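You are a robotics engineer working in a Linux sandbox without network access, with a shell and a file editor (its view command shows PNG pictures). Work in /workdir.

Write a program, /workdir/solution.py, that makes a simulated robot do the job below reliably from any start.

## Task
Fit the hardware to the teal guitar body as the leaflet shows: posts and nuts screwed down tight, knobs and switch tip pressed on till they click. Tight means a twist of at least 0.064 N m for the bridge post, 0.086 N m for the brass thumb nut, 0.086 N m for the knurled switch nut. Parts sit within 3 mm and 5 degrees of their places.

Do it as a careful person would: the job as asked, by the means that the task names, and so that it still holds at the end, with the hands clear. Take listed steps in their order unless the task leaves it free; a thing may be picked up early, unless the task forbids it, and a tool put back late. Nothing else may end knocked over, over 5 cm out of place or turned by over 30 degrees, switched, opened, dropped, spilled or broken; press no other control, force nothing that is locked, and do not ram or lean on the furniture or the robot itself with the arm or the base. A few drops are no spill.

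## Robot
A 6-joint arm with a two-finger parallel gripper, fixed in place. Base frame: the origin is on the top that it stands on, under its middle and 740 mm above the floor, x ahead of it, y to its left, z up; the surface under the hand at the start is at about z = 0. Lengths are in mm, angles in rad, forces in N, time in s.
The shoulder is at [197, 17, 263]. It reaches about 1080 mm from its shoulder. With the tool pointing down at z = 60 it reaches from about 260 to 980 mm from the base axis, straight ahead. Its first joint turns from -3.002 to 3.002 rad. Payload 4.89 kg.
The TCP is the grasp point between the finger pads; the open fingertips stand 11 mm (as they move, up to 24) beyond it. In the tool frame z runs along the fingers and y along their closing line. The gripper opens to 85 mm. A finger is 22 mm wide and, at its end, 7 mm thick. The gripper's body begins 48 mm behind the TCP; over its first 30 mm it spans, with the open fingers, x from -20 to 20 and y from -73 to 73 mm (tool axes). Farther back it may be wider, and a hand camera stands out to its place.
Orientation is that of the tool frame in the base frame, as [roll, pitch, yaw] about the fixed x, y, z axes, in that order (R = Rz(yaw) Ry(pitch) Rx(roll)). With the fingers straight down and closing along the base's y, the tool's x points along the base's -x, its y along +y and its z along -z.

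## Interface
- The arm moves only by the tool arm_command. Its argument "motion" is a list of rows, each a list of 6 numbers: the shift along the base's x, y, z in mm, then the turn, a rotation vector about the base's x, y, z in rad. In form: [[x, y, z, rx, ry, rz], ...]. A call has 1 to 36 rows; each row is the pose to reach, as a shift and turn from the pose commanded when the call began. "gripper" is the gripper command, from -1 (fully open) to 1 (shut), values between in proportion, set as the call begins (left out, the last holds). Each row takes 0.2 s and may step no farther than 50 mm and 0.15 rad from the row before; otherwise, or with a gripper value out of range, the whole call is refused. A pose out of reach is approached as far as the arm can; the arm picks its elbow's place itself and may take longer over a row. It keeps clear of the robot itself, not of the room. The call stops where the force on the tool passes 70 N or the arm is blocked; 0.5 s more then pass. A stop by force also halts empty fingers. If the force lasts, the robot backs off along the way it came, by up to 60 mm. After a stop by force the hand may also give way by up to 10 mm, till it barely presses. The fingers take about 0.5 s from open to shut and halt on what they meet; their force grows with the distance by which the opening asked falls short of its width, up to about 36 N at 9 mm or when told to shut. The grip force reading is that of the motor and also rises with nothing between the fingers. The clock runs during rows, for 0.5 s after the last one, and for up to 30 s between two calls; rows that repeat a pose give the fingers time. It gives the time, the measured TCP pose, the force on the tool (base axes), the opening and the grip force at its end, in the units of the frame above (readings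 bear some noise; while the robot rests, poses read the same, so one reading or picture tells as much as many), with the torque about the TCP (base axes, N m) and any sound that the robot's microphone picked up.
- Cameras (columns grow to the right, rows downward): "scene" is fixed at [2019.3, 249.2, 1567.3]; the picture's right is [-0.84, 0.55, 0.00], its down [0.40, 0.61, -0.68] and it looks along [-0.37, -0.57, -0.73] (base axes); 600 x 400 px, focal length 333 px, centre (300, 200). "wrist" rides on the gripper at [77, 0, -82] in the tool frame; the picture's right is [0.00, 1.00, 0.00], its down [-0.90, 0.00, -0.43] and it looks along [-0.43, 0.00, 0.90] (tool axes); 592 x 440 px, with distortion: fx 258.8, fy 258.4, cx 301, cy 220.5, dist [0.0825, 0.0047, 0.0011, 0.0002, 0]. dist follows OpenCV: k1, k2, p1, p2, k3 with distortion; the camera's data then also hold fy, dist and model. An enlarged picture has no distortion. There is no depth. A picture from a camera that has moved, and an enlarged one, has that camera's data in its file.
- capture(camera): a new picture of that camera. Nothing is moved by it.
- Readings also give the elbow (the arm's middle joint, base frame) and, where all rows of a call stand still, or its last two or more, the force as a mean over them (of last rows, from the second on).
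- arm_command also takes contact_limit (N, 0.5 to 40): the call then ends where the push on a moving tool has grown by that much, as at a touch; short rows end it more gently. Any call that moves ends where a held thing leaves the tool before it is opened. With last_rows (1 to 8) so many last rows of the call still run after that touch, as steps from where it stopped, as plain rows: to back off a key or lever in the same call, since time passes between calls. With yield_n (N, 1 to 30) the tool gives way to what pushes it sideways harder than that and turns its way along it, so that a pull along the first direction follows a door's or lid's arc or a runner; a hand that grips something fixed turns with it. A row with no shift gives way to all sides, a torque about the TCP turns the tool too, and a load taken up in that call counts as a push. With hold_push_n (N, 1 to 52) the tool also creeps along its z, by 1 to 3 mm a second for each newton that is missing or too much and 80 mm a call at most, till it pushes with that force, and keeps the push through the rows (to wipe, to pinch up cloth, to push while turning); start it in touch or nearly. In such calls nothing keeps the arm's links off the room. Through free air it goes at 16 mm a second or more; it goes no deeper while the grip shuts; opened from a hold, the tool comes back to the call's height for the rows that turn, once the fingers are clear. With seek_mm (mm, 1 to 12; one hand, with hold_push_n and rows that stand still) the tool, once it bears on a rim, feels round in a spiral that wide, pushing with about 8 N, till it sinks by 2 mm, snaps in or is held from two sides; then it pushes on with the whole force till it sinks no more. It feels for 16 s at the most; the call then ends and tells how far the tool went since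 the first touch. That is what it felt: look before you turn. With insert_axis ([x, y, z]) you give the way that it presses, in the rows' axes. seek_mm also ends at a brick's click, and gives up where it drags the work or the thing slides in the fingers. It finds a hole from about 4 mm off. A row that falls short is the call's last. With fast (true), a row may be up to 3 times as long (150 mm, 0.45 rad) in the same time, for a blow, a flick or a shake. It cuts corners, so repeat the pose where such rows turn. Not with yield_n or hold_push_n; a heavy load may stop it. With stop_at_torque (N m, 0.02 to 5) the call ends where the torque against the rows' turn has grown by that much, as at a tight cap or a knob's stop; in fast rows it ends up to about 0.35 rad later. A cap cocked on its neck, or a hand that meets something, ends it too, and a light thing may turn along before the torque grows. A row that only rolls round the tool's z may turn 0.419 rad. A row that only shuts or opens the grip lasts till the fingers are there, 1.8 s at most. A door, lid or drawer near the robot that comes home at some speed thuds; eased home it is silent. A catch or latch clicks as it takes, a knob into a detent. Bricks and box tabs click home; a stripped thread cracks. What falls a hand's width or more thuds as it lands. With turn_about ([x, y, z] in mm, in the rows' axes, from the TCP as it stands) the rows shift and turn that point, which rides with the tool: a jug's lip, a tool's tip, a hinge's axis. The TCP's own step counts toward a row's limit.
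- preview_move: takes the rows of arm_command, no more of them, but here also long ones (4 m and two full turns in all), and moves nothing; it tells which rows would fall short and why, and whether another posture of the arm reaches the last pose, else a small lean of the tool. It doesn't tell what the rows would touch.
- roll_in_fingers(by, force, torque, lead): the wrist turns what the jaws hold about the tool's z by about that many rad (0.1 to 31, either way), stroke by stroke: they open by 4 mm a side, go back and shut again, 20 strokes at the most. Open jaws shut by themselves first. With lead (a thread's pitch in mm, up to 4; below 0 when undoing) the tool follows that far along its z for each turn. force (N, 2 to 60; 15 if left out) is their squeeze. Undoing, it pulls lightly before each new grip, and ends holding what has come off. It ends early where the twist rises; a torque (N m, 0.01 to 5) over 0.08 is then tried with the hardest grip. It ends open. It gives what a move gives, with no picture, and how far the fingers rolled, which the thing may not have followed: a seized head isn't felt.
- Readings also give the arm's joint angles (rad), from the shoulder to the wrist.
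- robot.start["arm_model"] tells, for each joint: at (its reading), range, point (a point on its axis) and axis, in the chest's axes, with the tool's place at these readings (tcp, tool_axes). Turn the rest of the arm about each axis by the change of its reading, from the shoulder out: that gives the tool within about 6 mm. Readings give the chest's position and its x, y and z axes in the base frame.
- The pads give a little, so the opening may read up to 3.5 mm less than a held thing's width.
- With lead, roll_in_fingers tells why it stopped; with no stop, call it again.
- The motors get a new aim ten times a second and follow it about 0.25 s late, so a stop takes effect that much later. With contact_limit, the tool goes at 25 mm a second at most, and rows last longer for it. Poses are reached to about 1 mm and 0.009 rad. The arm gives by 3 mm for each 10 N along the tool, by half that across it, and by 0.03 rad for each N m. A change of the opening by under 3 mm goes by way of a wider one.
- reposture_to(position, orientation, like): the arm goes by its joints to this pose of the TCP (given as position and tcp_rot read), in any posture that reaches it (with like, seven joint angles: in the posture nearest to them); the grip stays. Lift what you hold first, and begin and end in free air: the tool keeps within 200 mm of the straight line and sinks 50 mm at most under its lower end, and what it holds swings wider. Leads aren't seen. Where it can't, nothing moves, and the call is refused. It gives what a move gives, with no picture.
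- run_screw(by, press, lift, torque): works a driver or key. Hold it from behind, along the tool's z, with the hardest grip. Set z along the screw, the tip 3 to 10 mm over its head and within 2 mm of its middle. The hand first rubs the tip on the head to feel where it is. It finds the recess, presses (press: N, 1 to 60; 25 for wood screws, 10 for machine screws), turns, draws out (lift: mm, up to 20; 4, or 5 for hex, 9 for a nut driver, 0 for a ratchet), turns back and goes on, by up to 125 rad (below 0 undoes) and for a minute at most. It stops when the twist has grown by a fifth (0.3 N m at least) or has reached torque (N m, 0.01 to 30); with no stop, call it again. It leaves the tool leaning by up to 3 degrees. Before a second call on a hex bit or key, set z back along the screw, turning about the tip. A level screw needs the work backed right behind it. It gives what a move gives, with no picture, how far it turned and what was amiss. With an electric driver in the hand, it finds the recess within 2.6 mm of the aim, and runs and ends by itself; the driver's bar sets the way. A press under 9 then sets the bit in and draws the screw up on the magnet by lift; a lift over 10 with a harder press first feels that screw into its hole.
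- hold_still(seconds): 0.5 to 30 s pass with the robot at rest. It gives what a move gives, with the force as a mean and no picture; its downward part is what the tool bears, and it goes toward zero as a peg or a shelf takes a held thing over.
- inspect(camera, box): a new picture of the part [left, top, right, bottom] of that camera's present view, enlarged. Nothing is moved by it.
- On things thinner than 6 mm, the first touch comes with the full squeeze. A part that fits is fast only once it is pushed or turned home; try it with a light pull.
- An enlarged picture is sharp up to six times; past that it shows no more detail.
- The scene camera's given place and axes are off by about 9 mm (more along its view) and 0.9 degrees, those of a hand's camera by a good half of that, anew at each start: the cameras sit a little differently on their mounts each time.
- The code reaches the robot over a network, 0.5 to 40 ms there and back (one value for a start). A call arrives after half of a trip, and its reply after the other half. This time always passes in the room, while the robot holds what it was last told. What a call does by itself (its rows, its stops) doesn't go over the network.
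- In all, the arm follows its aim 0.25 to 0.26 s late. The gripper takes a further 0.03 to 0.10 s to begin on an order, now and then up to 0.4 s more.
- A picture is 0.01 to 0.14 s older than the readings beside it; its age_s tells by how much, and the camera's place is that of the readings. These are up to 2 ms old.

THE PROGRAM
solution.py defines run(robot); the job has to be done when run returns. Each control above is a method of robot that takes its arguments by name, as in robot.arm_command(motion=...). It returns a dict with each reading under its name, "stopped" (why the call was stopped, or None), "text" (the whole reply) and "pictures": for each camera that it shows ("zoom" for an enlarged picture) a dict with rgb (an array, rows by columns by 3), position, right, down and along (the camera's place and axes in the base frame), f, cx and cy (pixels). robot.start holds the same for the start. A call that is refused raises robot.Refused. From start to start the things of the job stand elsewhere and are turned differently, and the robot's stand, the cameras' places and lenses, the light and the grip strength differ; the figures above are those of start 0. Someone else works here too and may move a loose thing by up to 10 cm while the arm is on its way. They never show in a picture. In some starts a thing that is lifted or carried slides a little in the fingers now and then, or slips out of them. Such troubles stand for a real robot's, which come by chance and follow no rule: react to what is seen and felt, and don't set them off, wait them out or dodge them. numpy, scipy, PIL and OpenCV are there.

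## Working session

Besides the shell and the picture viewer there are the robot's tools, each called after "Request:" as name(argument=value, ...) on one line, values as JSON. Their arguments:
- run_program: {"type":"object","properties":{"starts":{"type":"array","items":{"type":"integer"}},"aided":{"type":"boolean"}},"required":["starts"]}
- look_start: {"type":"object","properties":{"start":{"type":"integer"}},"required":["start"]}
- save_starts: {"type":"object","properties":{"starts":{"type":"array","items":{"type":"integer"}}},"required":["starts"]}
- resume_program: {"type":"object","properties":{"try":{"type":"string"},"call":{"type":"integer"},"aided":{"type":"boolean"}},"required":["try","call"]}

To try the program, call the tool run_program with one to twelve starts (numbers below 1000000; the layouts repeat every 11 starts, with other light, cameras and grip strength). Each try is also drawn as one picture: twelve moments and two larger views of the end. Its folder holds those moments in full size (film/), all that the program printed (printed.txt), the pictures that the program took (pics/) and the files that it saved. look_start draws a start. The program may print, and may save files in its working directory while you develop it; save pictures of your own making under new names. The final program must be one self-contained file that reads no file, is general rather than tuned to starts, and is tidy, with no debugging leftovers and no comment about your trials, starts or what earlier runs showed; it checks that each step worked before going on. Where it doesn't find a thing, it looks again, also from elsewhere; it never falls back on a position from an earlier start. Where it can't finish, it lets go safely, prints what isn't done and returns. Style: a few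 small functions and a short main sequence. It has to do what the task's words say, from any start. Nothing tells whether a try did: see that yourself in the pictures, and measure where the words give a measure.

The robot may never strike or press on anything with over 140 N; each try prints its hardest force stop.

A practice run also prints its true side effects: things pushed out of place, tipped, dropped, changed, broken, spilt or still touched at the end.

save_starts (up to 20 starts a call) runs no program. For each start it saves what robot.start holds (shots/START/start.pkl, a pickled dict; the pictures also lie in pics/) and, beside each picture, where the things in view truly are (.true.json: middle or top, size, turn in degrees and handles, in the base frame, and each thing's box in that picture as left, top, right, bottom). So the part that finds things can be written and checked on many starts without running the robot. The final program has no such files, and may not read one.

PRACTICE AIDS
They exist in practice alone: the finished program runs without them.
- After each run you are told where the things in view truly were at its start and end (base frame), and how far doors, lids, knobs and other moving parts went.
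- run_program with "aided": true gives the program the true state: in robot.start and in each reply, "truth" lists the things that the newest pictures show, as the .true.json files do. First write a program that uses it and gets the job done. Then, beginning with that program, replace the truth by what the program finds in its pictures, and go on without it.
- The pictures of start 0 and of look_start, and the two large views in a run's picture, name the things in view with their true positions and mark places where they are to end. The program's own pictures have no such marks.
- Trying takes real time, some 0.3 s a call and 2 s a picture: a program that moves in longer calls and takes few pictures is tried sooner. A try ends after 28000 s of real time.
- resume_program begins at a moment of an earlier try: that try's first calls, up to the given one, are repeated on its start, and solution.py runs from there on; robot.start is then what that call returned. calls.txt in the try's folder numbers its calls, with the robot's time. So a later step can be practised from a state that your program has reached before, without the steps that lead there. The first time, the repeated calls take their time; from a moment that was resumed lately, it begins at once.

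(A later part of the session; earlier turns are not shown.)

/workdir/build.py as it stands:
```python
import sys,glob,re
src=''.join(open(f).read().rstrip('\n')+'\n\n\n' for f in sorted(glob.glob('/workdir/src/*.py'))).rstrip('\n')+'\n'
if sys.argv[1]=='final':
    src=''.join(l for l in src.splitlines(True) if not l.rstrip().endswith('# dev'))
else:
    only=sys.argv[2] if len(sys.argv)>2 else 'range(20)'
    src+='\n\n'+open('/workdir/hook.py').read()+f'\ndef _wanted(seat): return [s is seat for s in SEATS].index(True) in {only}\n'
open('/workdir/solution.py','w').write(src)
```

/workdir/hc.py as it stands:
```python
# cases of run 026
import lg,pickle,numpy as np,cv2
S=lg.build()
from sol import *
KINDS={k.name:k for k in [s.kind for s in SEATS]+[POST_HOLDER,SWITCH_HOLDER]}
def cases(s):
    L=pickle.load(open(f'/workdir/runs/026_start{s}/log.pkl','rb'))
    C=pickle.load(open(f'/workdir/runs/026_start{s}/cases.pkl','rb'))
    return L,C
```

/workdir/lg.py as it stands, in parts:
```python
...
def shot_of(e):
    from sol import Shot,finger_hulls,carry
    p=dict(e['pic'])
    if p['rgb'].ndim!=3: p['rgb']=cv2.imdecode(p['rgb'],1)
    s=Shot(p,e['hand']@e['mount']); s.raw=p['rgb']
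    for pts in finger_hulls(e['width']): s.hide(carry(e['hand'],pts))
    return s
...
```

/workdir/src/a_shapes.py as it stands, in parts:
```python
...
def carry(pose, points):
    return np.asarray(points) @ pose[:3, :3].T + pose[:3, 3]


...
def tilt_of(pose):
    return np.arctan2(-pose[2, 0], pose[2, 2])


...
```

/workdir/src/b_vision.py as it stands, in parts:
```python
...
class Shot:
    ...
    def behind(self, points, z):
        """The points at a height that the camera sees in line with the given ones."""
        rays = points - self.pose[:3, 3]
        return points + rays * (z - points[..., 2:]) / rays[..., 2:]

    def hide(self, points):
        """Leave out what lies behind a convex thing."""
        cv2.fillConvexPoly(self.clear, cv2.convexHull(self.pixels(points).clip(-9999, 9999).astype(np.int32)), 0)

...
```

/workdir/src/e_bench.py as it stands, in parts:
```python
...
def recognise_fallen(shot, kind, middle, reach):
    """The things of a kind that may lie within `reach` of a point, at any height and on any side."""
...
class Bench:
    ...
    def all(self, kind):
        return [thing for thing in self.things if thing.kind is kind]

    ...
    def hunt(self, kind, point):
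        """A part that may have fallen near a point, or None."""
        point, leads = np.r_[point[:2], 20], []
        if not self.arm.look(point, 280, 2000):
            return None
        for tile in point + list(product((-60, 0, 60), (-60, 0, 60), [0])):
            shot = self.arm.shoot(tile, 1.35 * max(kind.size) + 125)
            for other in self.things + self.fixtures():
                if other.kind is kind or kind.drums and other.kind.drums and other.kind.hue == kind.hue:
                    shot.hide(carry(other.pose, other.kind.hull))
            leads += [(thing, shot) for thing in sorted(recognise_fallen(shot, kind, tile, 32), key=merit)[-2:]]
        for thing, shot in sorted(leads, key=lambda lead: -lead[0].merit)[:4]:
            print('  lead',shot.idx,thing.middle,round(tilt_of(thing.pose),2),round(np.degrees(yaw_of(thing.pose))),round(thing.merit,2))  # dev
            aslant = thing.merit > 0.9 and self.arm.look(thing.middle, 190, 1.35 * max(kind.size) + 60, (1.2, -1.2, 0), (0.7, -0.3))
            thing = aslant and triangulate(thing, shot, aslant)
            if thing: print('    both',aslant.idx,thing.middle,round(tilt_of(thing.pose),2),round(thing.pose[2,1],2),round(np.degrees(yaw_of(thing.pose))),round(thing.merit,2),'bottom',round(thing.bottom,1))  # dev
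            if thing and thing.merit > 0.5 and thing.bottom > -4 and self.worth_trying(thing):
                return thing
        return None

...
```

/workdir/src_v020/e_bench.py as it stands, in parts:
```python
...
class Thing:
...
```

View /workdir/v/a.png

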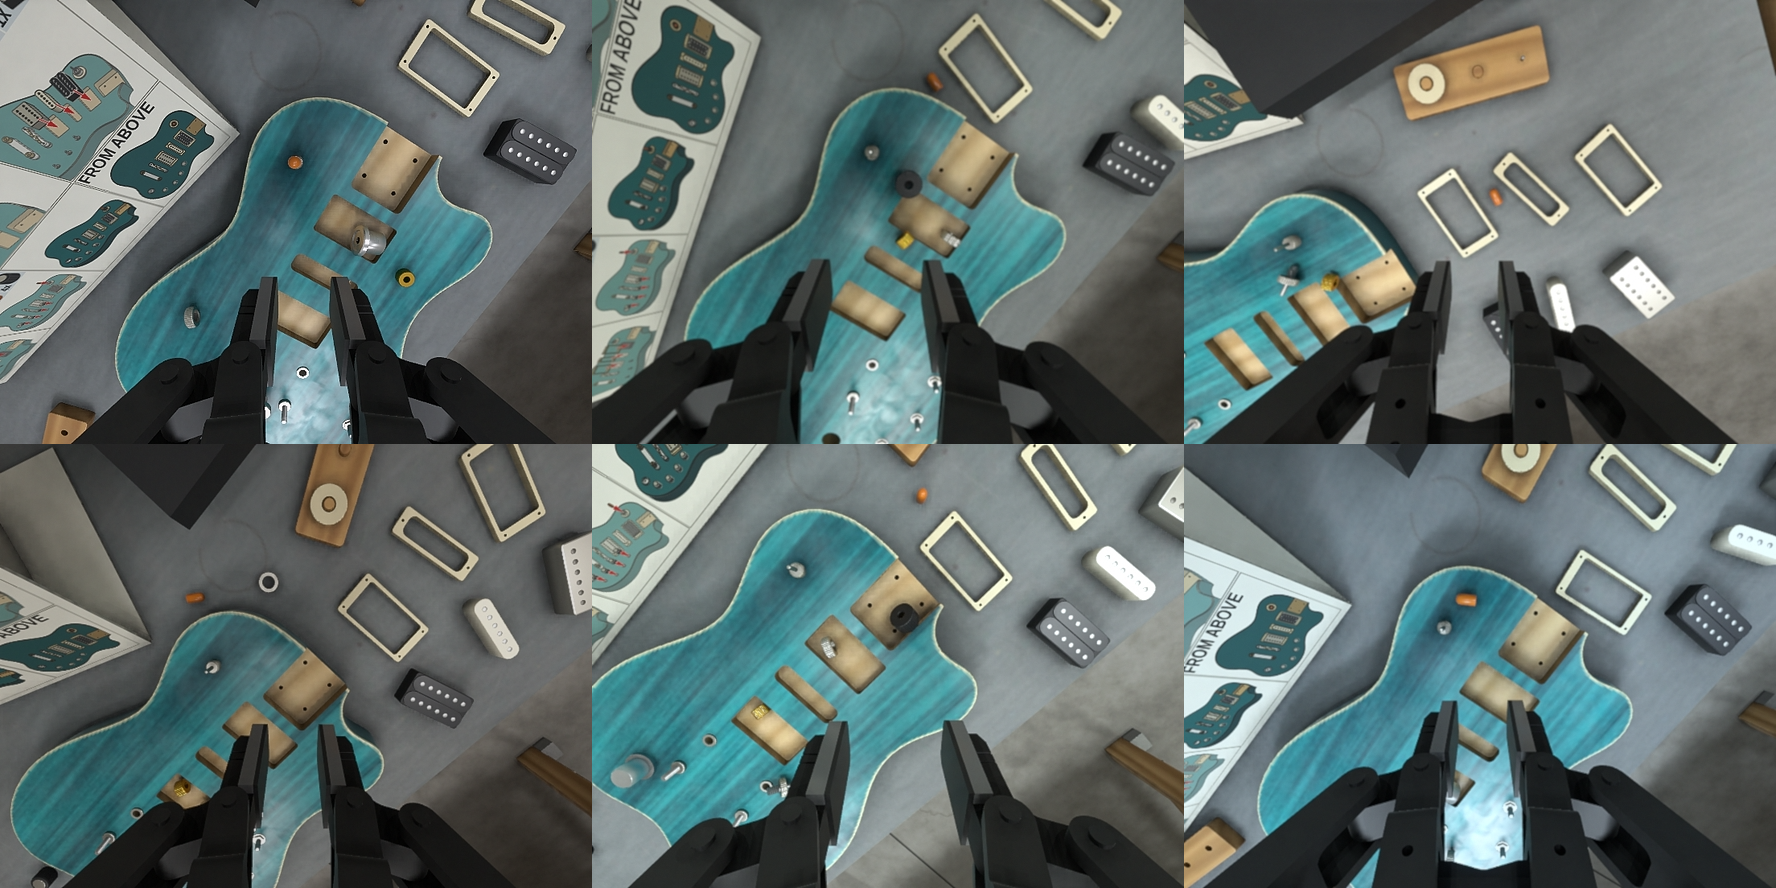

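```bash
cd /workdir && sed -i 's/self.arm.look(thing.middle, 190, 1.35/self.arm.look(thing.middle, 260, 1.35/' src/e_bench.py && python build.py dev && python -c "import solution" && cat >> hc.py <<'E'
def truth_of(L,c):
    name={'switch nut':'knurled switch nut'}.get(c['kind'],c['kind'])
    others=[Thing(KINDS[n],p) for n,p in c['things']+c['fallen'] if n==c['kind']]
    T=[t for e in L[c['first']:c['first']+10] for t in e['truth'] or [] if t['name']==name and all(norm(np.array(t['centre'])-o.middle)>4 for o in others)]
    return min(T,key=lambda t:norm(np.array(t['centre'])-c['at'])) if T else None
E
cat > h0.py <<'E'
from hc import *
import time
out=[]
for s in range(132,143):
    L,C=cases(s)
    for n,c in enumerate(C):
        t=truth_of(L,c); kind=KINDS[c['kind']]
        if not t: print(s,n,c['kind'],'no truth',flush=True); continue
        m=np.array(t['centre'],float); t0=time.time(); leads=[]
        known=[Thing(KINDS[k],p) for k,p in c['things']+c['fallen']]
        for e in L[c['first']+1:c['first']+10]:
            shot=lg.shot_of(e)
            for o in known:
                if o.kind is kind or kind.drums and o.kind.drums and o.kind.hue==kind.hue: shot.hide(carry(o.pose,o.kind.hull))
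            leads+=[(th.merit,norm(shot.behind(th.middle,m[2])-m),tilt_of(th.pose)) for th in sorted(recognise_fallen(shot,kind,e['point'],32),key=merit)[-2:]]
        tr=[l for l in leads if l[1]<5]; fa=[l for l in leads if l[1]>=5]
        print(s,n,c['kind'],t['tilt'],m,'d',round(norm(m[:2]-c['at'][:2])),'true',np.array(max(tr,default=(0,0,0))),'false',np.array(sorted([l[0] for l in fa])[-3:]),round(time.time()-t0),flush=True)
E
OMP_NUM_THREADS=1 nohup python h0.py > h0.txt 2>&1 &
```

```text
(no output)
```

Request:
run_program(starts=[143,144,145,146,147,148,149,150,151,152,153], aided=true)

```text
start 143: the program ran to its end; ended at 1612 s after 755 calls; force stops 0; side effects: none; picture: runs/027_start143/film.png
truly, at the start (base frame, mm): black pickup middle [426.0, -169.0, 11.0], turned 95.0 degrees; wide pickup ring middle [313.0, -147.0, 4.0], turned 88.0 degrees; slim white pickup middle [452.0, -58.0, 11.0], turned 97.0 degrees; slim pickup ring middle [341.0, -82.0, 4.0], turned 97.0 degrees; silver pickup middle [425.0, 6.0, 11.0], turned 87.0 degrees; wide pickup ring middle [296.0, -17.0, 4.0], turned 82.0 degrees; saddle bridge middle [423.0, -689.0, 6.0], turned 98.0 degrees; tailpiece middle [397.0, -754.0, 6.0], turned 71.0 degrees; bridge post middle [154.0, -767.0, 19.0], turned 99.0 degrees; bridge post middle [147.0, -726.0, 19.0], turned 99.0 degrees; brass thumb nut middle [160.0, -809.0, 21.0], turned 99.0 degrees; brass thumb nut middle [167.0, -850.0, 21.0], turned 99.0 degrees; control knob middle [304.0, -681.0, 8.0], turned 89.0 degrees; control knob middle [233.0, -769.0, 8.0], turned 112.0 degrees; control knob middle [231.0, -822.0, 8.0], turned 54.0 degrees; leaflet middle [19.0, -475.0, 133.0],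 turned 74.0 degrees
truly, at the end (base frame, mm): black pickup middle [310.0, -319.0, 43.0], turned 90.0 degrees; wide pickup ring middle [310.0, -319.0, 46.0], turned 90.0 degrees; slim white pickup middle [310.0, -374.0, 43.0], turned 90.0 degrees; slim pickup ring middle [310.0, -374.0, 46.0], turned 90.0 degrees; silver pickup middle [310.0, -429.0, 43.0], turned 90.0 degrees; wide pickup ring middle [310.0, -429.0, 46.0], turned 90.0 degrees; saddle bridge middle [309.0, -479.0, 56.0], turned 90.0 degrees; tailpiece middle [310.0, -526.0, 52.0], turned 90.0 degrees; jack cup middle [362.0, -594.0, 35.0], turned 118.0 degrees; switch disc middle [230.0, -293.0, 43.0], turned 85.0 degrees; bridge post middle [347.0, -479.0, 47.0], turned 100.0 degrees; bridge post middle [273.0, -479.0, 47.0], turned 100.0 degrees; brass thumb nut middle [269.0, -525.0, 63.0], turned 83.0 degrees; brass thumb nut middle [351.0, -525.0, 63.0], turned 86.0 degrees; control knob middle [392.0, -414.0, 53.0], turned 88.0 degrees; control knob middle [416.0, -461.0, 53.0], turned 111.0 degrees
.....................................................................................................................................................................................................................................................................................................................................................................................................................................................................................................................................................................................................................................................................................................................................................................................................................................................................................................................................................................................................................................................................................................................................................................................................................................................................................................................................................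..............................................................................................................................................................................................................................................................................................................................................................................................................................................................................................................................................................................................................................................................................................................................................................................................................................................................................................................................................................................................................................................................................................................................................................................................................................................

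start 144: the program ran to its end; ended at 2398 s after 1222 calls; force stops 0; side effects: none; picture: runs/027_start144/film.png
truly, at the start (base frame, mm): black pickup middle [450.0, -164.0, 11.0], turned 98.0 degrees; wide pickup ring middle [279.0, -172.0, 4.0], turned 76.0 degrees; slim white pickup middle [455.0, -116.0, 11.0], turned 88.0 degrees; slim pickup ring middle [309.0, -81.0, 4.0], turned 92.0 degrees; silver pickup middle [438.0, 11.0, 11.0], turned 108.0 degrees; wide pickup ring middle [292.0, 0.0, 4.0], turned 121.0 degrees; saddle bridge middle [389.0, -696.0, 6.0], turned 111.0 degrees; tailpiece middle [404.0, -746.0, 6.0], turned 93.0 degrees; jack cup middle [398.0, -826.0, 13.0], turned 67.0 degrees; switch disc middle [181.0, -119.0, 21.0], turned 89.0 degrees; control knob middle [261.0, -702.0, 8.0], turned 54.0 degrees; control knob middle [208.0, -673.0, 8.0], turned 117.0 degrees; control knob middle [326.0, -791.0, 8.0], turned 107.0 degrees; teal guitar body middle [312.0, -429.0, 35.0], turned 90.0 degrees; leaflet middle [17.0, -484.0, 133.0], turned 97.0 degrees; switch parts holder middle [181.0, -77.0, 12.0], turned 89.0 degrees
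truly, at the end (base frame, mm): black pickup middle [311.0, -319.0, 43.0], turned 90.0 degrees; wide pickup ring middle [311.0, -320.0, 46.0], turned 90.0 degrees; slim white pickup middle [310.0, -374.0, 43.0], turned 90.0 degrees; slim pickup ring middle [311.0, -374.0, 46.0], turned 90.0 degrees; silver pickup middle [310.0, -429.0, 43.0], turned 90.0 degrees; wide pickup ring middle [310.0, -429.0, 46.0], turned 90.0 degrees; saddle bridge middle [311.0, -480.0, 56.0], turned -90.0 degrees; tailpiece middle [310.0, -526.0, 52.0], turned 90.0 degrees; jack cup middle [362.0, -594.0, 35.0], turned 66.0 degrees; switch disc middle [231.0, -293.0, 43.0], turned 90.0 degrees; bridge post middle [347.0, -480.0, 47.0], turned 99.0 degrees; bridge post middle [273.0, -479.0, 47.0], turned 97.0 degrees; brass thumb nut middle [269.0, -525.0, 63.0], turned 69.0 degrees; brass thumb nut middle [351.0, -526.0, 63.0], turned 115.0 degrees; control knob middle [414.0, -566.0, 53.0], turned 53.0 degrees; control knob middle [393.0, -415.0, 53.0], turned 116.0 degrees
...........................................................................................................................................................................................................................................................................................................................................................................................................................................................................................................................................................................................................................................................................................................................................................................................................................................................................................................................................................................................................................................................................................................................................................................................................................................................................................................................................................................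........................................................................................................................................................................................................................................................................................................................................................................................................................................................................................................................................................................................................................................................................................................................................................................................................................................................................................................................................................................................................................................................................................................................................................................................................................

start 145: the program ran to its end; ended at 1843 s after 848 calls; force stops 0; side effects: none; picture: runs/027_start145/film.png
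truly, at the start (base frame, mm): black pickup middle [435.0, -162.0, 11.0], turned 91.0 degrees; wide pickup ring middle [287.0, -148.0, 4.0], turned 95.0 degrees; slim white pickup middle [436.0, -97.0, 11.0], turned 78.0 degrees; slim pickup ring middle [301.0, -68.0, 4.0], turned 110.0 degrees; silver pickup middle [450.0, -10.0, 11.0], turned 107.0 degrees; wide pickup ring middle [326.0, 19.0, 4.0], turned 107.0 degrees; saddle bridge middle [422.0, -677.0, 6.0], turned 72.0 degrees; tailpiece middle [394.0, -755.0, 6.0], turned 70.0 degrees; jack cup middle [426.0, -851.0, 13.0], turned 68.0 degrees; bridge post middle [106.0, -748.0, 19.0], turned 110.0 degrees; bridge post middle [91.0, -708.0, 19.0], turned 110.0 degrees; brass thumb nut middle [121.0, -787.0, 21.0], turned 110.0 degrees; brass thumb nut middle [135.0, -826.0, 21.0], turned 110.0 degrees; control knob middle [246.0, -690.0, 8.0], turned 103.0 degrees; control knob middle [300.0, -675.0, 8.0], turned 62.0 degrees; control knob middle [295.0, -732.0, 8.0], turned 55.0 degrees
truly, at the end (base frame, mm): black pickup middle [311.0, -318.0, 43.0], turned 90.0 degrees; wide pickup ring middle [310.0, -428.0, 46.0], turned 90.0 degrees; slim white pickup middle [311.0, -373.0, 43.0], turned 90.0 degrees; slim pickup ring middle [312.0, -374.0, 46.0], turned 90.0 degrees; silver pickup middle [310.0, -428.0, 43.0], turned 90.0 degrees; wide pickup ring middle [310.0, -318.0, 46.0], turned 90.0 degrees; saddle bridge middle [311.0, -478.0, 56.0], turned 90.0 degrees; tailpiece middle [310.0, -525.0, 52.0], turned 90.0 degrees; jack cup middle [362.0, -592.0, 35.0], turned 23.0 degrees; switch disc middle [230.0, -292.0, 43.0], turned 91.0 degrees; bridge post middle [347.0, -478.0, 47.0], turned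 112.0 degrees; bridge post middle [273.0, -478.0, 47.0], turned 142.0 degrees; brass thumb nut middle [351.0, -524.0, 63.0], turned 91.0 degrees; brass thumb nut middle [269.0, -524.0, 63.0], turned 91.0 degrees; control knob middle [428.0, -512.0, 53.0], turned 103.0 degrees; control knob middle [416.0, -460.0, 54.0], turned 62.0 degrees
..........................................................................................................................................................................................................................................................................................................................................................................................................................................................................................................................................................................................................................................................................................................................................................................................................................................................................................................................................................................................................................................................................................................................................................................................................................................................................................................................................................................................................................................................................................................................................................................................................................................................................................................................................................................................................................................................................................................................................................................................................................................................................................................................................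.........................................................................................................................................................................................................................................................................................................................................................................................................................................................

start 146: the program ran to its end; ended at 1748 s after 784 calls; force stops 0; side effects: none; picture: runs/027_start146/film.png
truly, at the start (base frame, mm): black pickup middle [424.0, -172.0, 11.0], turned 107.0 degrees; wide pickup ring middle [323.0, -150.0, 3.0], turned 93.0 degrees; slim white pickup middle [408.0, -83.0, 11.0], turned 82.0 degrees; slim pickup ring middle [308.0, -68.0, 3.0], turned 101.0 degrees; silver pickup middle [427.0, 7.0, 11.0], turned 67.0 degrees; wide pickup ring middle [314.0, 8.0, 3.0], turned 77.0 degrees; saddle bridge middle [402.0, -674.0, 6.0], turned 105.0 degrees; tailpiece middle [393.0, -736.0, 6.0], turned 79.0 degrees; bridge post middle [128.0, -741.0, 19.0], turned 112.0 degrees; bridge post middle [113.0, -702.0, 19.0], turned 112.0 degrees; brass thumb nut middle [144.0, -779.0, 21.0], turned 112.0 degrees; brass thumb nut middle [160.0, -818.0, 21.0], turned 112.0 degrees; control knob middle [248.0, -688.0, 8.0], turned 66.0 degrees; control knob middle [306.0, -736.0, 8.0], turned 120.0 degrees; control knob middle [251.0, -740.0, 8.0], turned 72.0 degrees; control knob middle [402.0, -810.0, 8.0], turned 87.0 degrees
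truly, at the end (base frame, mm): black pickup middle [311.0, -318.0, 43.0], turned 90.0 degrees; wide pickup ring middle [311.0, -427.0, 45.0], turned 90.0 degrees; slim white pickup middle [311.0, -372.0, 43.0], turned 90.0 degrees; slim pickup ring middle [310.0, -372.0, 45.0], turned 90.0 degrees; silver pickup middle [310.0, -428.0, 43.0], turned -90.0 degrees; wide pickup ring middle [311.0, -318.0, 45.0], turned 90.0 degrees; saddle bridge middle [310.0, -478.0, 56.0], turned 90.0 degrees; tailpiece middle [310.0, -524.0, 52.0], turned 90.0 degrees; jack cup middle [362.0, -592.0, 34.0], turned 101.0 degrees; switch disc middle [230.0, -292.0, 43.0], turned 133.0 degrees; bridge post middle [347.0, -478.0, 47.0], turned 67.0 degrees; bridge post middle [273.0, -478.0, 47.0], turned 112.0 degrees; brass thumb nut middle [269.0, -524.0, 63.0], turned 94.0 degrees; brass thumb nut middle [351.0, -524.0, 63.0], turned 97.0 degrees; control knob middle [392.0, -413.0, 53.0], turned 68.0 degrees; control knob middle [416.0, -460.0, 53.0], turned 121.0 degrees
.........................................................................................................................................................................................................................................................................................................................................................................................................................................................................................................................................................................................................................................................................................................................................................................................................................................................................................................................................................................................................................................................................................................................................................................................................................................................................................................................................................................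..........................................................................................................................................................................................................................................................................................................................................................................................................................................................................................................................................................................................................................................................................................................................................................................................................................................................................................................................................................................................................................................................................................................................................................................................................................

start 147: the program ran to its end; ended at 1827 s after 827 calls; force stops 0; side effects: none; picture: runs/027_start147/film.png
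truly, at the start (base frame, mm): black pickup middle [198.0, 405.0, 11.0], turned -172.0 degrees; wide pickup ring middle [226.0, 281.0, 4.0], turned -179.0 degrees; slim white pickup middle [130.0, 392.0, 11.0], turned -169.0 degrees; slim pickup ring middle [119.0, 289.0, 4.0], turned 178.0 degrees; silver pickup middle [50.0, 390.0, 11.0], turned -163.0 degrees; wide pickup ring middle [42.0, 267.0, 4.0], turned -176.0 degrees; saddle bridge middle [744.0, 351.0, 6.0], turned -180.0 degrees; tailpiece middle [806.0, 346.0, 6.0], turned 168.0 degrees; switch disc middle [181.0, 157.0, 21.0], turned -175.0 degrees; bridge post middle [689.0, 57.0, 19.0], turned -177.0 degrees; bridge post middle [647.0, 55.0, 19.0], turned -177.0 degrees; brass thumb nut middle [730.0, 60.0, 21.0], turned -177.0 degrees; brass thumb nut middle [772.0, 62.0, 21.0], turned -177.0 degrees; control knob middle [727.0, 271.0, 8.0], turned -174.0 degrees; control knob middle [749.0, 157.0, 8.0], turned -153.0 degrees; control knob middle [870.0, 208.0, 8.0], turned 173.0 degrees
truly, at the end (base frame, mm): black pickup middle [368.0, 261.0, 43.0], turned -180.0 degrees; wide pickup ring middle [479.0, 260.0, 46.0], turned 180.0 degrees; slim white pickup middle [424.0, 261.0, 43.0], turned -180.0 degrees; slim pickup ring middle [423.0, 261.0, 46.0], turned 180.0 degrees; silver pickup middle [479.0, 260.0, 43.0], turned 180.0 degrees; wide pickup ring middle [369.0, 260.0, 46.0], turned -180.0 degrees; saddle bridge middle [528.0, 260.0, 56.0], turned 180.0 degrees; tailpiece middle [575.0, 260.0, 52.0], turned 180.0 degrees; jack cup middle [643.0, 311.0, 35.0], turned -170.0 degrees; switch disc middle [343.0, 180.0, 43.0], turned -173.0 degrees; bridge post middle [529.0, 223.0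, 47.0], turned -176.0 degrees; bridge post middle [529.0, 297.0, 47.0], turned -146.0 degrees; brass thumb nut middle [575.0, 301.0, 63.0], turned -163.0 degrees; brass thumb nut middle [575.0, 219.0, 63.0], turned 167.0 degrees; control knob middle [615.0, 364.0, 53.0], turned 157.0 degrees; control knob middle [464.0, 342.0, 53.0], turned -153.0 degrees
.........................................................................................................................................................................................................................................................................................................................................................................................................................................................................................................................................................................................................................................................................................................................................................................................................................................................................................................................................................................................................................................................................................................................................................................................................................................................................................................................................................................................................................................................................................................................................................................................................................................................................................................................................................................................................................................................................................................................................................................................................................................................................................................................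..........................................................................................................................................................................................................................................................................................................................................................................................................................................................................

start 148: the program ran to its end; ended at 2701 s after 1343 calls; force stops 0; side effects: none; picture: runs/027_start148/film.png
truly, at the start (base frame, mm): black pickup middle [442.0, -141.0, 11.0], turned 88.0 degrees; wide pickup ring middle [341.0, -180.0, 3.0], turned 95.0 degrees; slim white pickup middle [427.0, -67.0, 11.0], turned 109.0 degrees; slim pickup ring middle [302.0, -93.0, 3.0], turned 88.0 degrees; silver pickup middle [430.0, 0.0, 11.0], turned 96.0 degrees; wide pickup ring middle [310.0, -24.0, 3.0], turned 99.0 degrees; saddle bridge middle [419.0, -669.0, 6.0], turned 99.0 degrees; tailpiece middle [425.0, -730.0, 6.0], turned 92.0 degrees; jack cup middle [385.0, -870.0, 12.0], turned 120.0 degrees; teal guitar body middle [312.0, -429.0, 34.0], turned 90.0 degrees
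truly, at the end (base frame, mm): black pickup middle [309.0, -318.0, 43.0], turned 90.0 degrees; wide pickup ring middle [310.0, -428.0, 45.0], turned 90.0 degrees; slim white pickup middle [433.0, -42.0, 9.0], turned 76.0 degrees; slim pickup ring middle [308.0, -373.0, 45.0], turned 90.0 degrees; silver pickup middle [310.0, -428.0, 43.0], turned 90.0 degrees; wide pickup ring middle [310.0, -317.0, 45.0], turned 90.0 degrees; saddle bridge middle [309.0, -479.0, 56.0], turned 90.0 degrees; tailpiece middle [310.0, -524.0, 52.0], turned 90.0 degrees; jack cup middle [362.0, -592.0, 34.0], turned 77.0 degrees; switch disc middle [230.0, -292.0, 43.0], turned 109.0 degrees; bridge post middle [273.0, -478.0, 47.0], turned 78.0 degrees; bridge post middle [347.0, -478.0, 47.0], turned 81.0 degrees; brass thumb nut middle [269.0, -524.0, 63.0], turned 53.0 degrees; brass thumb nut middle [351.0, -524.0, 63.0], turned 51.0 degrees; control knob middle [392.0, -413.0, 54.0], turned 75.0 degrees; control knob middle [416.0, -460.0, 53.0], turned 63.0 degrees
...............................................................................................................................................................................................................................................................................................................................................................................................................................................................................................................................................................................................................................................................................................................................................................................................................................................................................................................................................................................................................................................................................................................................................................................................................................................................................................................................................................................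....................................................................................................................................................................................................................................................................................................................................................................................................................................................................................................................................................................................................................................................................................................................................................................................................................................................................................................................................................................................................................................................................................................................................................................................................................

start 149: the program ran to its end; ended at 1700 s after 782 calls; force stops 0; side effects: none; picture: runs/027_start149/film.png
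truly, at the start (base frame, mm): black pickup middle [451.0, -165.0, 11.0], turned 103.0 degrees; wide pickup ring middle [315.0, -178.0, 4.0], turned 80.0 degrees; slim white pickup middle [433.0, -105.0, 11.0], turned 81.0 degrees; slim pickup ring middle [313.0, -102.0, 4.0], turned 113.0 degrees; silver pickup middle [410.0, -11.0, 11.0], turned 101.0 degrees; wide pickup ring middle [293.0, -22.0, 4.0], turned 92.0 degrees; saddle bridge middle [387.0, -684.0, 6.0], turned 99.0 degrees; switch disc middle [174.0, -118.0, 21.0], turned 74.0 degrees; knurled switch nut middle [188.0, -72.0, 16.0], turned 74.0 degrees; switch tip middle [200.0, -31.0, 21.0], turned 74.0 degrees; teal guitar body middle [312.0, -429.0, 35.0], turned 90.0 degrees; switch parts holder middle [186.0, -77.0, 12.0], turned 74.0 degrees
truly, at the end (base frame, mm): black pickup middle [310.0, -317.0, 43.0], turned 90.0 degrees; wide pickup ring middle [310.0, -317.0, 46.0], turned 90.0 degrees; slim white pickup middle [310.0, -372.0, 43.0], turned 90.0 degrees; slim pickup ring middle [310.0, -372.0, 46.0], turned 90.0 degrees; silver pickup middle [309.0, -426.0, 43.0], turned 90.0 degrees; wide pickup ring middle [309.0, -427.0, 46.0], turned 90.0 degrees; saddle bridge middle [310.0, -477.0, 56.0], turned 90.0 degrees; tailpiece middle [310.0, -523.0, 52.0], turned 90.0 degrees; jack cup middle [361.0, -591.0, 35.0], turned 95.0 degrees; switch disc middle [230.0, -291.0, 43.0], turned -52.0 degrees; bridge post middle [346.0, -477.0, 47.0], turned 78.0 degrees; bridge post middle [272.0, -477.0, 47.0], turned 79.0 degrees; brass thumb nut middle [268.0, -523.0, 63.0], turned 55.0 degrees; brass thumb nut middle [350.0, -523.0, 63.0], turned 56.0 degrees; control knob middle [416.0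, -459.0, 53.0], turned 86.0 degrees; control knob middle [413.0, -563.0, 53.0], turned 93.0 degrees
...........................................................................................................................................................................................................................................................................................................................................................................................................................................................................................................................................................................................................................................................................................................................................................................................................................................................................................................................................................................................................................................................................................................................................................................................................................................................................................................................................................................................................................................................................................................................................................................................................................................................................................................................................................................................................................................................................................................................................................................................................................................................................................................................................................................................................................................................................................................................................................................................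........................................................................................................................................................................................................

start 150: the program ran to its end; ended at 1662 s after 858 calls; force stops 0; side effects: none; picture: runs/027_start150/film.png
truly, at the start (base frame, mm): black pickup middle [432.0, -172.0, 11.0], turned 93.0 degrees; wide pickup ring middle [304.0, -157.0, 4.0], turned 105.0 degrees; slim white pickup middle [421.0, -95.0, 11.0], turned 57.0 degrees; slim pickup ring middle [301.0, -89.0, 4.0], turned 85.0 degrees; silver pickup middle [446.0, 13.0, 11.0], turned 79.0 degrees; wide pickup ring middle [334.0, 6.0, 4.0], turned 104.0 degrees; saddle bridge middle [435.0, -683.0, 6.0], turned 89.0 degrees; tailpiece middle [393.0, -723.0, 6.0], turned 89.0 degrees; jack cup middle [443.0, -855.0, 13.0], turned 120.0 degrees; switch disc middle [182.0, -135.0, 21.0], turned 95.0 degrees; control knob middle [340.0, -667.0, 8.0], turned 106.0 degrees; control knob middle [296.0, -739.0, 8.0], turned 79.0 degrees; knurled switch nut middle [178.0, -87.0, 16.0], turned 95.0 degrees; teal guitar body middle [312.0, -429.0, 35.0], turned 90.0 degrees; leaflet middle [-4.0, -498.0, 133.0], turned 77.0 degrees; switch parts holder middle [178.0, -93.0, 12.0], turned 95.0 degrees
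truly, at the end (base frame, mm): black pickup middle [310.0, -318.0, 43.0], turned 90.0 degrees; wide pickup ring middle [310.0, -428.0, 46.0], turned 90.0 degrees; slim white pickup middle [311.0, -373.0, 43.0], turned -90.0 degrees; slim pickup ring middle [311.0, -373.0, 46.0], turned 90.0 degrees; silver pickup middle [310.0, -428.0, 43.0], turned 90.0 degrees; wide pickup ring middle [310.0, -317.0, 46.0], turned 90.0 degrees; saddle bridge middle [311.0, -478.0, 56.0], turned 90.0 degrees; tailpiece middle [310.0, -525.0, 52.0], turned 90.0 degrees; jack cup middle [363.0, -591.0, 35.0], turned 57.0 degrees; switch disc middle [230.0, -293.0, 43.0], turned 67.0 degrees; bridge post middle [273.0, -478.0, 47.0], turned 98.0 degrees; bridge post middle [347.0, -478.0, 47.0], turned 98.0 degrees; brass thumb nut middle [352.0, -524.0, 63.0], turned 77.0 degrees; brass thumb nut middle [270.0, -524.0, 63.0], turned 88.0 degrees; control knob middle [415.0, -564.0, 53.0], turned 46.0 degrees; control knob middle [392.0, -413.0, 53.0], turned 78.0 degrees
.............................................................................................................................................................................................................................................................................................................................................................................................................................................................................................................................................................................................................................................................................................................................................................................................................................................................................................................................................................................................................................................................................................................................................................................................................................................................................................................................................................................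......................................................................................................................................................................................................................................................................................................................................................................................................................................................................................................................................................................................................................................................................................................................................................................................................................................................................................................................................................................................................................................................................................................................................................................................................................

start 151: the program ran to its end; ended at 7562 s after 3400 calls; force stops 0; side effects: none; picture: runs/027_start151/film.png
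truly, at the start (base frame, mm): black pickup middle [227.0, 377.0, 11.0], turned -164.0 degrees; wide pickup ring middle [198.0, 267.0, 4.0], turned 172.0 degrees; slim white pickup middle [124.0, 388.0, 11.0], turned -154.0 degrees; silver pickup middle [42.0, 387.0, 11.0], turned -148.0 degrees; wide pickup ring middle [65.0, 268.0, 4.0], turned -142.0 degrees; tailpiece middle [790.0, 364.0, 6.0], turned 164.0 degrees; jack cup middle [889.0, 387.0, 13.0], turned 179.0 degrees; bridge post middle [793.0, 118.0, 19.0], turned 165.0 degrees; bridge post middle [752.0, 129.0, 19.0], turned 165.0 degrees; control knob middle [720.0, 285.0, 8.0], turned 170.0 degrees; control knob middle [726.0, 218.0, 8.0], turned -178.0 degrees; control knob middle [798.0, 248.0, 8.0], turned 166.0 degrees; control knob middle [904.0, 297.0, 8.0], turned -154.0 degrees; leaflet middle [388.0, -63.0, 133.0], turned 162.0 degrees; post holder middle [813.0, 112.0, 11.0], turned 165.0 degrees; teal guitar body middle [479.0, 262.0, 35.0], turned -180.0 degrees
truly, at the end (base frame, mm): black pickup middle [363.0, 273.0, 43.0], turned 176.0 degrees; wide pickup ring middle [362.0, 273.0, 46.0], turned 176.0 degrees; slim white pickup middle [419.0, 270.0, 47.0], turned 176.0 degrees; slim pickup ring middle [140.0, 260.0, 4.0], turned 179.0 degrees; silver pickup middle [473.0, 266.0, 43.0], turned 176.0 degrees; wide pickup ring middle [472.0, 266.0, 46.0], turned 176.0 degrees; saddle bridge middle [523.0, 263.0, 54.0], turned 176.0 degrees; tailpiece middle [792.0, 365.0, 6.0], turned 164.0 degrees; jack cup middle [640.0, 307.0, 35.0], turned 177.0 degrees; switch disc middle [332.0, 195.0, 43.0], turned 179.0 degrees; bridge post middle [520.0, 226.0, 47.0], turned 163.0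 degrees; bridge post middle [570.0, 244.0, 51.0], turned -132.0 degrees; brass thumb nut middle [566.0, 219.0, 63.0], turned 163.0 degrees; brass thumb nut middle [571.0, 301.0, 63.0], turned 161.0 degrees; control knob middle [512.0, 370.0, 53.0], turned 121.0 degrees; control knob middle [616.0, 361.0, 53.0], turned 178.0 degrees
.................................................................................................................................................................................................................................................................................................................................................................................................................................................................................................................................................................................................................................................................................................................................................................................................................................................................................................................................................................................................................................................................................................................................................................................................................................................................................................................................................................................................................................................................................................................................................................................................................................................................................................................................................................................................................................................................................................................................................................................................................................................................................................................................................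..................................................................................................................................................................................................................................................................................................................................................................................................................................................

start 152: the program ran to its end; ended at 1570 s after 729 calls; force stops 0; side effects: none; picture: runs/027_start152/film.png
truly, at the start (base frame, mm): black pickup middle [418.0, -177.0, 11.0], turned 80.0 degrees; wide pickup ring middle [310.0, -162.0, 4.0], turned 90.0 degrees; slim white pickup middle [455.0, -79.0, 11.0], turned 75.0 degrees; slim pickup ring middle [343.0, -100.0, 4.0], turned 87.0 degrees; silver pickup middle [411.0, -20.0, 11.0], turned 97.0 degrees; wide pickup ring middle [310.0, -18.0, 4.0], turned 90.0 degrees; saddle bridge middle [443.0, -684.0, 6.0], turned 79.0 degrees; tailpiece middle [424.0, -734.0, 6.0], turned 92.0 degrees; teal guitar body middle [312.0, -429.0, 35.0], turned 90.0 degrees; switch parts holder middle [201.0, -67.0, 12.0], turned 108.0 degrees
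truly, at the end (base frame, mm): black pickup middle [310.0, -318.0, 43.0], turned 90.0 degrees; wide pickup ring middle [310.0, -428.0, 46.0], turned 90.0 degrees; slim white pickup middle [309.0, -372.0, 43.0], turned 90.0 degrees; slim pickup ring middle [310.0, -372.0, 46.0], turned 90.0 degrees; silver pickup middle [310.0, -427.0, 43.0], turned 90.0 degrees; wide pickup ring middle [310.0, -317.0, 46.0], turned 90.0 degrees; saddle bridge middle [310.0, -478.0, 56.0], turned 90.0 degrees; tailpiece middle [310.0, -524.0, 52.0], turned 90.0 degrees; jack cup middle [362.0, -592.0, 35.0], turned 106.0 degrees; switch disc middle [230.0, -292.0, 43.0], turned 124.0 degrees; bridge post middle [273.0, -478.0, 47.0], turned 82.0 degrees; bridge post middle [347.0, -478.0, 47.0], turned 82.0 degrees; brass thumb nut middle [351.0, -524.0, 63.0], turned 62.0 degrees; brass thumb nut middle [269.0, -524.0, 63.0], turned 62.0 degrees; control knob middle [416.0, -460.0, 53.0], turned 66.0 degrees; control knob middle [392.0, -413.0, 53.0], turned 100.0 degrees
...........................................................................................................................................................................................................................................................................................................................................................................................................................................................................................................................................................................................................................................................................................................................................................................................................................................................................................................................................................................................................................................................................................................................................................................................................................................................................................................................................................................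........................................................................................................................................................................................................................................................................................................................................................................................................................................................................................................................................................................................................................................................................................................................................................................................................................................................................................................................................................................................................................................................................................................................................................................................................................

start 153: the program ran to its end; ended at 1872 s after 909 calls; force stops 0; side effects: none; picture: runs/027_start153/film.png
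truly, at the start (base frame, mm): black pickup middle [446.0, -185.0, 11.0], turned 82.0 degrees; wide pickup ring middle [301.0, -181.0, 4.0], turned 96.0 degrees; slim white pickup middle [454.0, -67.0, 11.0], turned 104.0 degrees; slim pickup ring middle [293.0, -76.0, 4.0], turned 68.0 degrees; silver pickup middle [447.0, 8.0, 11.0], turned 76.0 degrees; wide pickup ring middle [309.0, 9.0, 4.0], turned 90.0 degrees; saddle bridge middle [408.0, -665.0, 6.0], turned 89.0 degrees; tailpiece middle [390.0, -740.0, 6.0], turned 88.0 degrees; jack cup middle [367.0, -816.0, 13.0], turned 65.0 degrees; switch disc middle [198.0, -89.0, 21.0], turned 112.0 degrees; bridge post middle [252.0, -781.0, 19.0], turned 84.0 degrees; bridge post middle [257.0, -739.0, 19.0], turned 84.0 degrees; brass thumb nut middle [248.0, -822.0, 21.0], turned 84.0 degrees; brass thumb nut middle [244.0, -864.0, 21.0], turned 84.0 degrees; control knob middle [247.0, -667.0, 8.0], turned 86.0 degrees; control knob middle [369.0, -701.0, 8.0], turned 90.0 degrees
truly, at the end (base frame, mm): black pickup middle [311.0, -319.0, 43.0], turned 90.0 degrees; wide pickup ring middle [312.0, -319.0, 46.0], turned 90.0 degrees; slim white pickup middle [311.0, -374.0, 43.0], turned 90.0 degrees; slim pickup ring middle [311.0, -375.0, 46.0], turned 90.0 degrees; silver pickup middle [311.0, -429.0, 43.0], turned 90.0 degrees; wide pickup ring middle [311.0, -428.0, 46.0], turned 90.0 degrees; saddle bridge middle [310.0, -479.0, 56.0], turned 90.0 degrees; tailpiece middle [311.0, -525.0, 52.0], turned 90.0 degrees; jack cup middle [362.0, -593.0, 35.0], turned 64.0 degrees; switch disc middle [231.0, -293.0, 43.0], turned 111.0 degrees; bridge post middle [348.0, -479.0, 47.0], turned 81.0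 degrees; bridge post middle [274.0, -479.0, 47.0], turned 83.0 degrees; brass thumb nut middle [351.0, -525.0, 63.0], turned 62.0 degrees; brass thumb nut middle [269.0, -525.0, 63.0], turned 47.0 degrees; control knob middle [428.0, -513.0, 53.0], turned 116.0 degrees; control knob middle [393.0, -414.0, 53.0], turned 90.0 degrees
.................................................................................................................................................................................................................................................................................................................................................................................................................................................................................................................................................................................................................................................................................................................................................................................................................................................................................................................................................................................................................................................................................................................................................................................................................................................................................................................................................................................................................................................................................................................................................................................................................................................................................................................................................................................................................................................................................................................................................................................................................................................................................................................................................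..................................................................................................................................................................................................................................................................................................................................................................................................................................................
```

```bash
cd /workdir && for s in 143 144 145 146 147 148 149 150 151 152 153; do echo "#### $s"; grep -v '^\.\.\.' runs/027_start$s/printed.txt | grep  'trying again\|FAILED\|Stopped\|STUCK\|SLID\|regrip\|PRESS\|relocate\|thud\|missing \[.\+\]' | cut -c1-130 | awk '{k=$0; if(k==p){n++} else {if(n>0)print "   (x" n+1 ")"; n=0; print} p=k}' | head -24; done
```

```text
#### 143
  regrip [7.3  0.29 2.85]
#### 144
bridge post: the fingers did not close on it, trying again
  missing ['black pickup']
  regrip [ 3.03 -0.2   2.49]
bridge post: the fingers did not close on it, trying again
  regrip [ 2.01 -0.23  2.89]
  regrip [ 2.56 -0.12  2.74]
  regrip [-1.4   0.04  2.64]
saddle bridge: it slipped out of the fingers, trying again
  SLID [-4.33  0.    4.06  0.    0.   -0.  ] 0.83
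  STUCK
   STUCK [ 0.14 -0.26 66.18] 0.15 1.4 13.1 stopped in row 5: th enough 53.5
  STUCK
   STUCK [-0.12  0.82 66.65] 0.05 1.1 13.1 stopped in row 5: th enough 53.5
  STUCK
   STUCK [ 0.08  0.17 66.2 ] 0.06 1.2 13.1 stopped in row 5: th enough 53.5
  STUCK
saddle bridge: it did not go onto its mate, trying again
  SLID [ 1.26 -0.   -2.7  -0.   -0.    0.  ] 0.89
  regrip [6.45 0.19 2.15]
  missing ['black pickup']
  SLID [-2.03  0.01 -0.7  -0.    0.    0.  ] 0.45
slim pickup ring: it is not where it was expected, trying again
#### 145
bridge post: the fingers did not close on it, trying again
  regrip [-0.92  0.43  1.39]
  regrip [ 6.48 -0.18  2.15]
#### 146
bridge post: it slipped out of the fingers, trying again
  regrip [7.75 0.07 2.34]
#### 147
  regrip [0.02 2.38 1.69]
bridge post: the fingers did not close on it, trying again
  regrip [0.53 8.08 2.29]
  regrip [ 0.12 -0.88  1.65]
  regrip [ 0.36 -1.17  1.85]
saddle bridge: it is not where it was expected, trying again
  SLID [-0.7  -0.    1.16  0.   -0.   -0.  ] 0.68
  regrip [0.05 7.   1.95]
#### 148
  regrip [-1.88  0.22  1.66]
  regrip [1.21 0.57 2.66]
  regrip [2.19 0.23 2.72]
  regrip [ 2.66 -0.12  1.72]
  regrip [7.18 0.2  1.32]
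slim white pickup: it slipped out of the fingers, trying again
  missing ['slim white pickup']
slim white pickup: the fingers met something on their way down, trying again
   (x5)
  missing ['slim white pickup']
FAILED it was not found
black pickup: it slipped out of the fingers, trying again
#### 149
bridge post: it did not screw down tight, trying again
  regrip [133.64   6.4   96.74]
  regrip [7.35 0.14 1.89]
#### 150
  STUCK
  regrip [ 7.04 -0.59  2.59]
  SLID [ 0.83  0.    0.44  0.    0.   -0.  ] 0.72
#### 151
bridge post: it slipped out of the fingers, trying again
  missing ['bridge post']
bridge post: it is not where it was expected, trying again
   (x2)
  missing ['bridge post']
bridge post: it is not where it was expected, trying again
  missing ['bridge post']
bridge post: it has to be turned over first, trying again
  missing ['bridge post']
bridge post: it is not where it was expected, trying again
  missing ['bridge post']
FAILED a move ended early (out of reach)
  STUCK
   STUCK [ 0.15  0.62 60.18] 0.03 -0.1 18.9 stopped in row 10: t enough 49.5
  STUCK
   STUCK [-0.04  0.42 59.88] 0.14 0.6 18.9 stopped in row 9: th enough 49.5
  STUCK
   STUCK [ 0.18  0.52 59.88] 0.07 1.1 18.9 stopped in row 9: th enough 49.5
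  STUCK
tailpiece: it did not go onto its mate, trying again
  STUCK
   STUCK [ 0.22  0.47 60.96] 0.14 0.6 18.9 stopped in row 9: th enough 49.5
  STUCK
   STUCK [ 0.4  -0.14 60.93] -0.08 1.2 18.9 stopped in row 10: t enough 49.5
#### 152
  regrip [ 6.28 -0.42  1.11]
#### 153
  missing ['post holder']
  STUCK
  regrip [ 9.64 -0.12  0.4 ]
switch tip: it slipped out of the fingers, trying again
switch tip: it is not where it was expected, trying again
   (x3)
  STUCK
```

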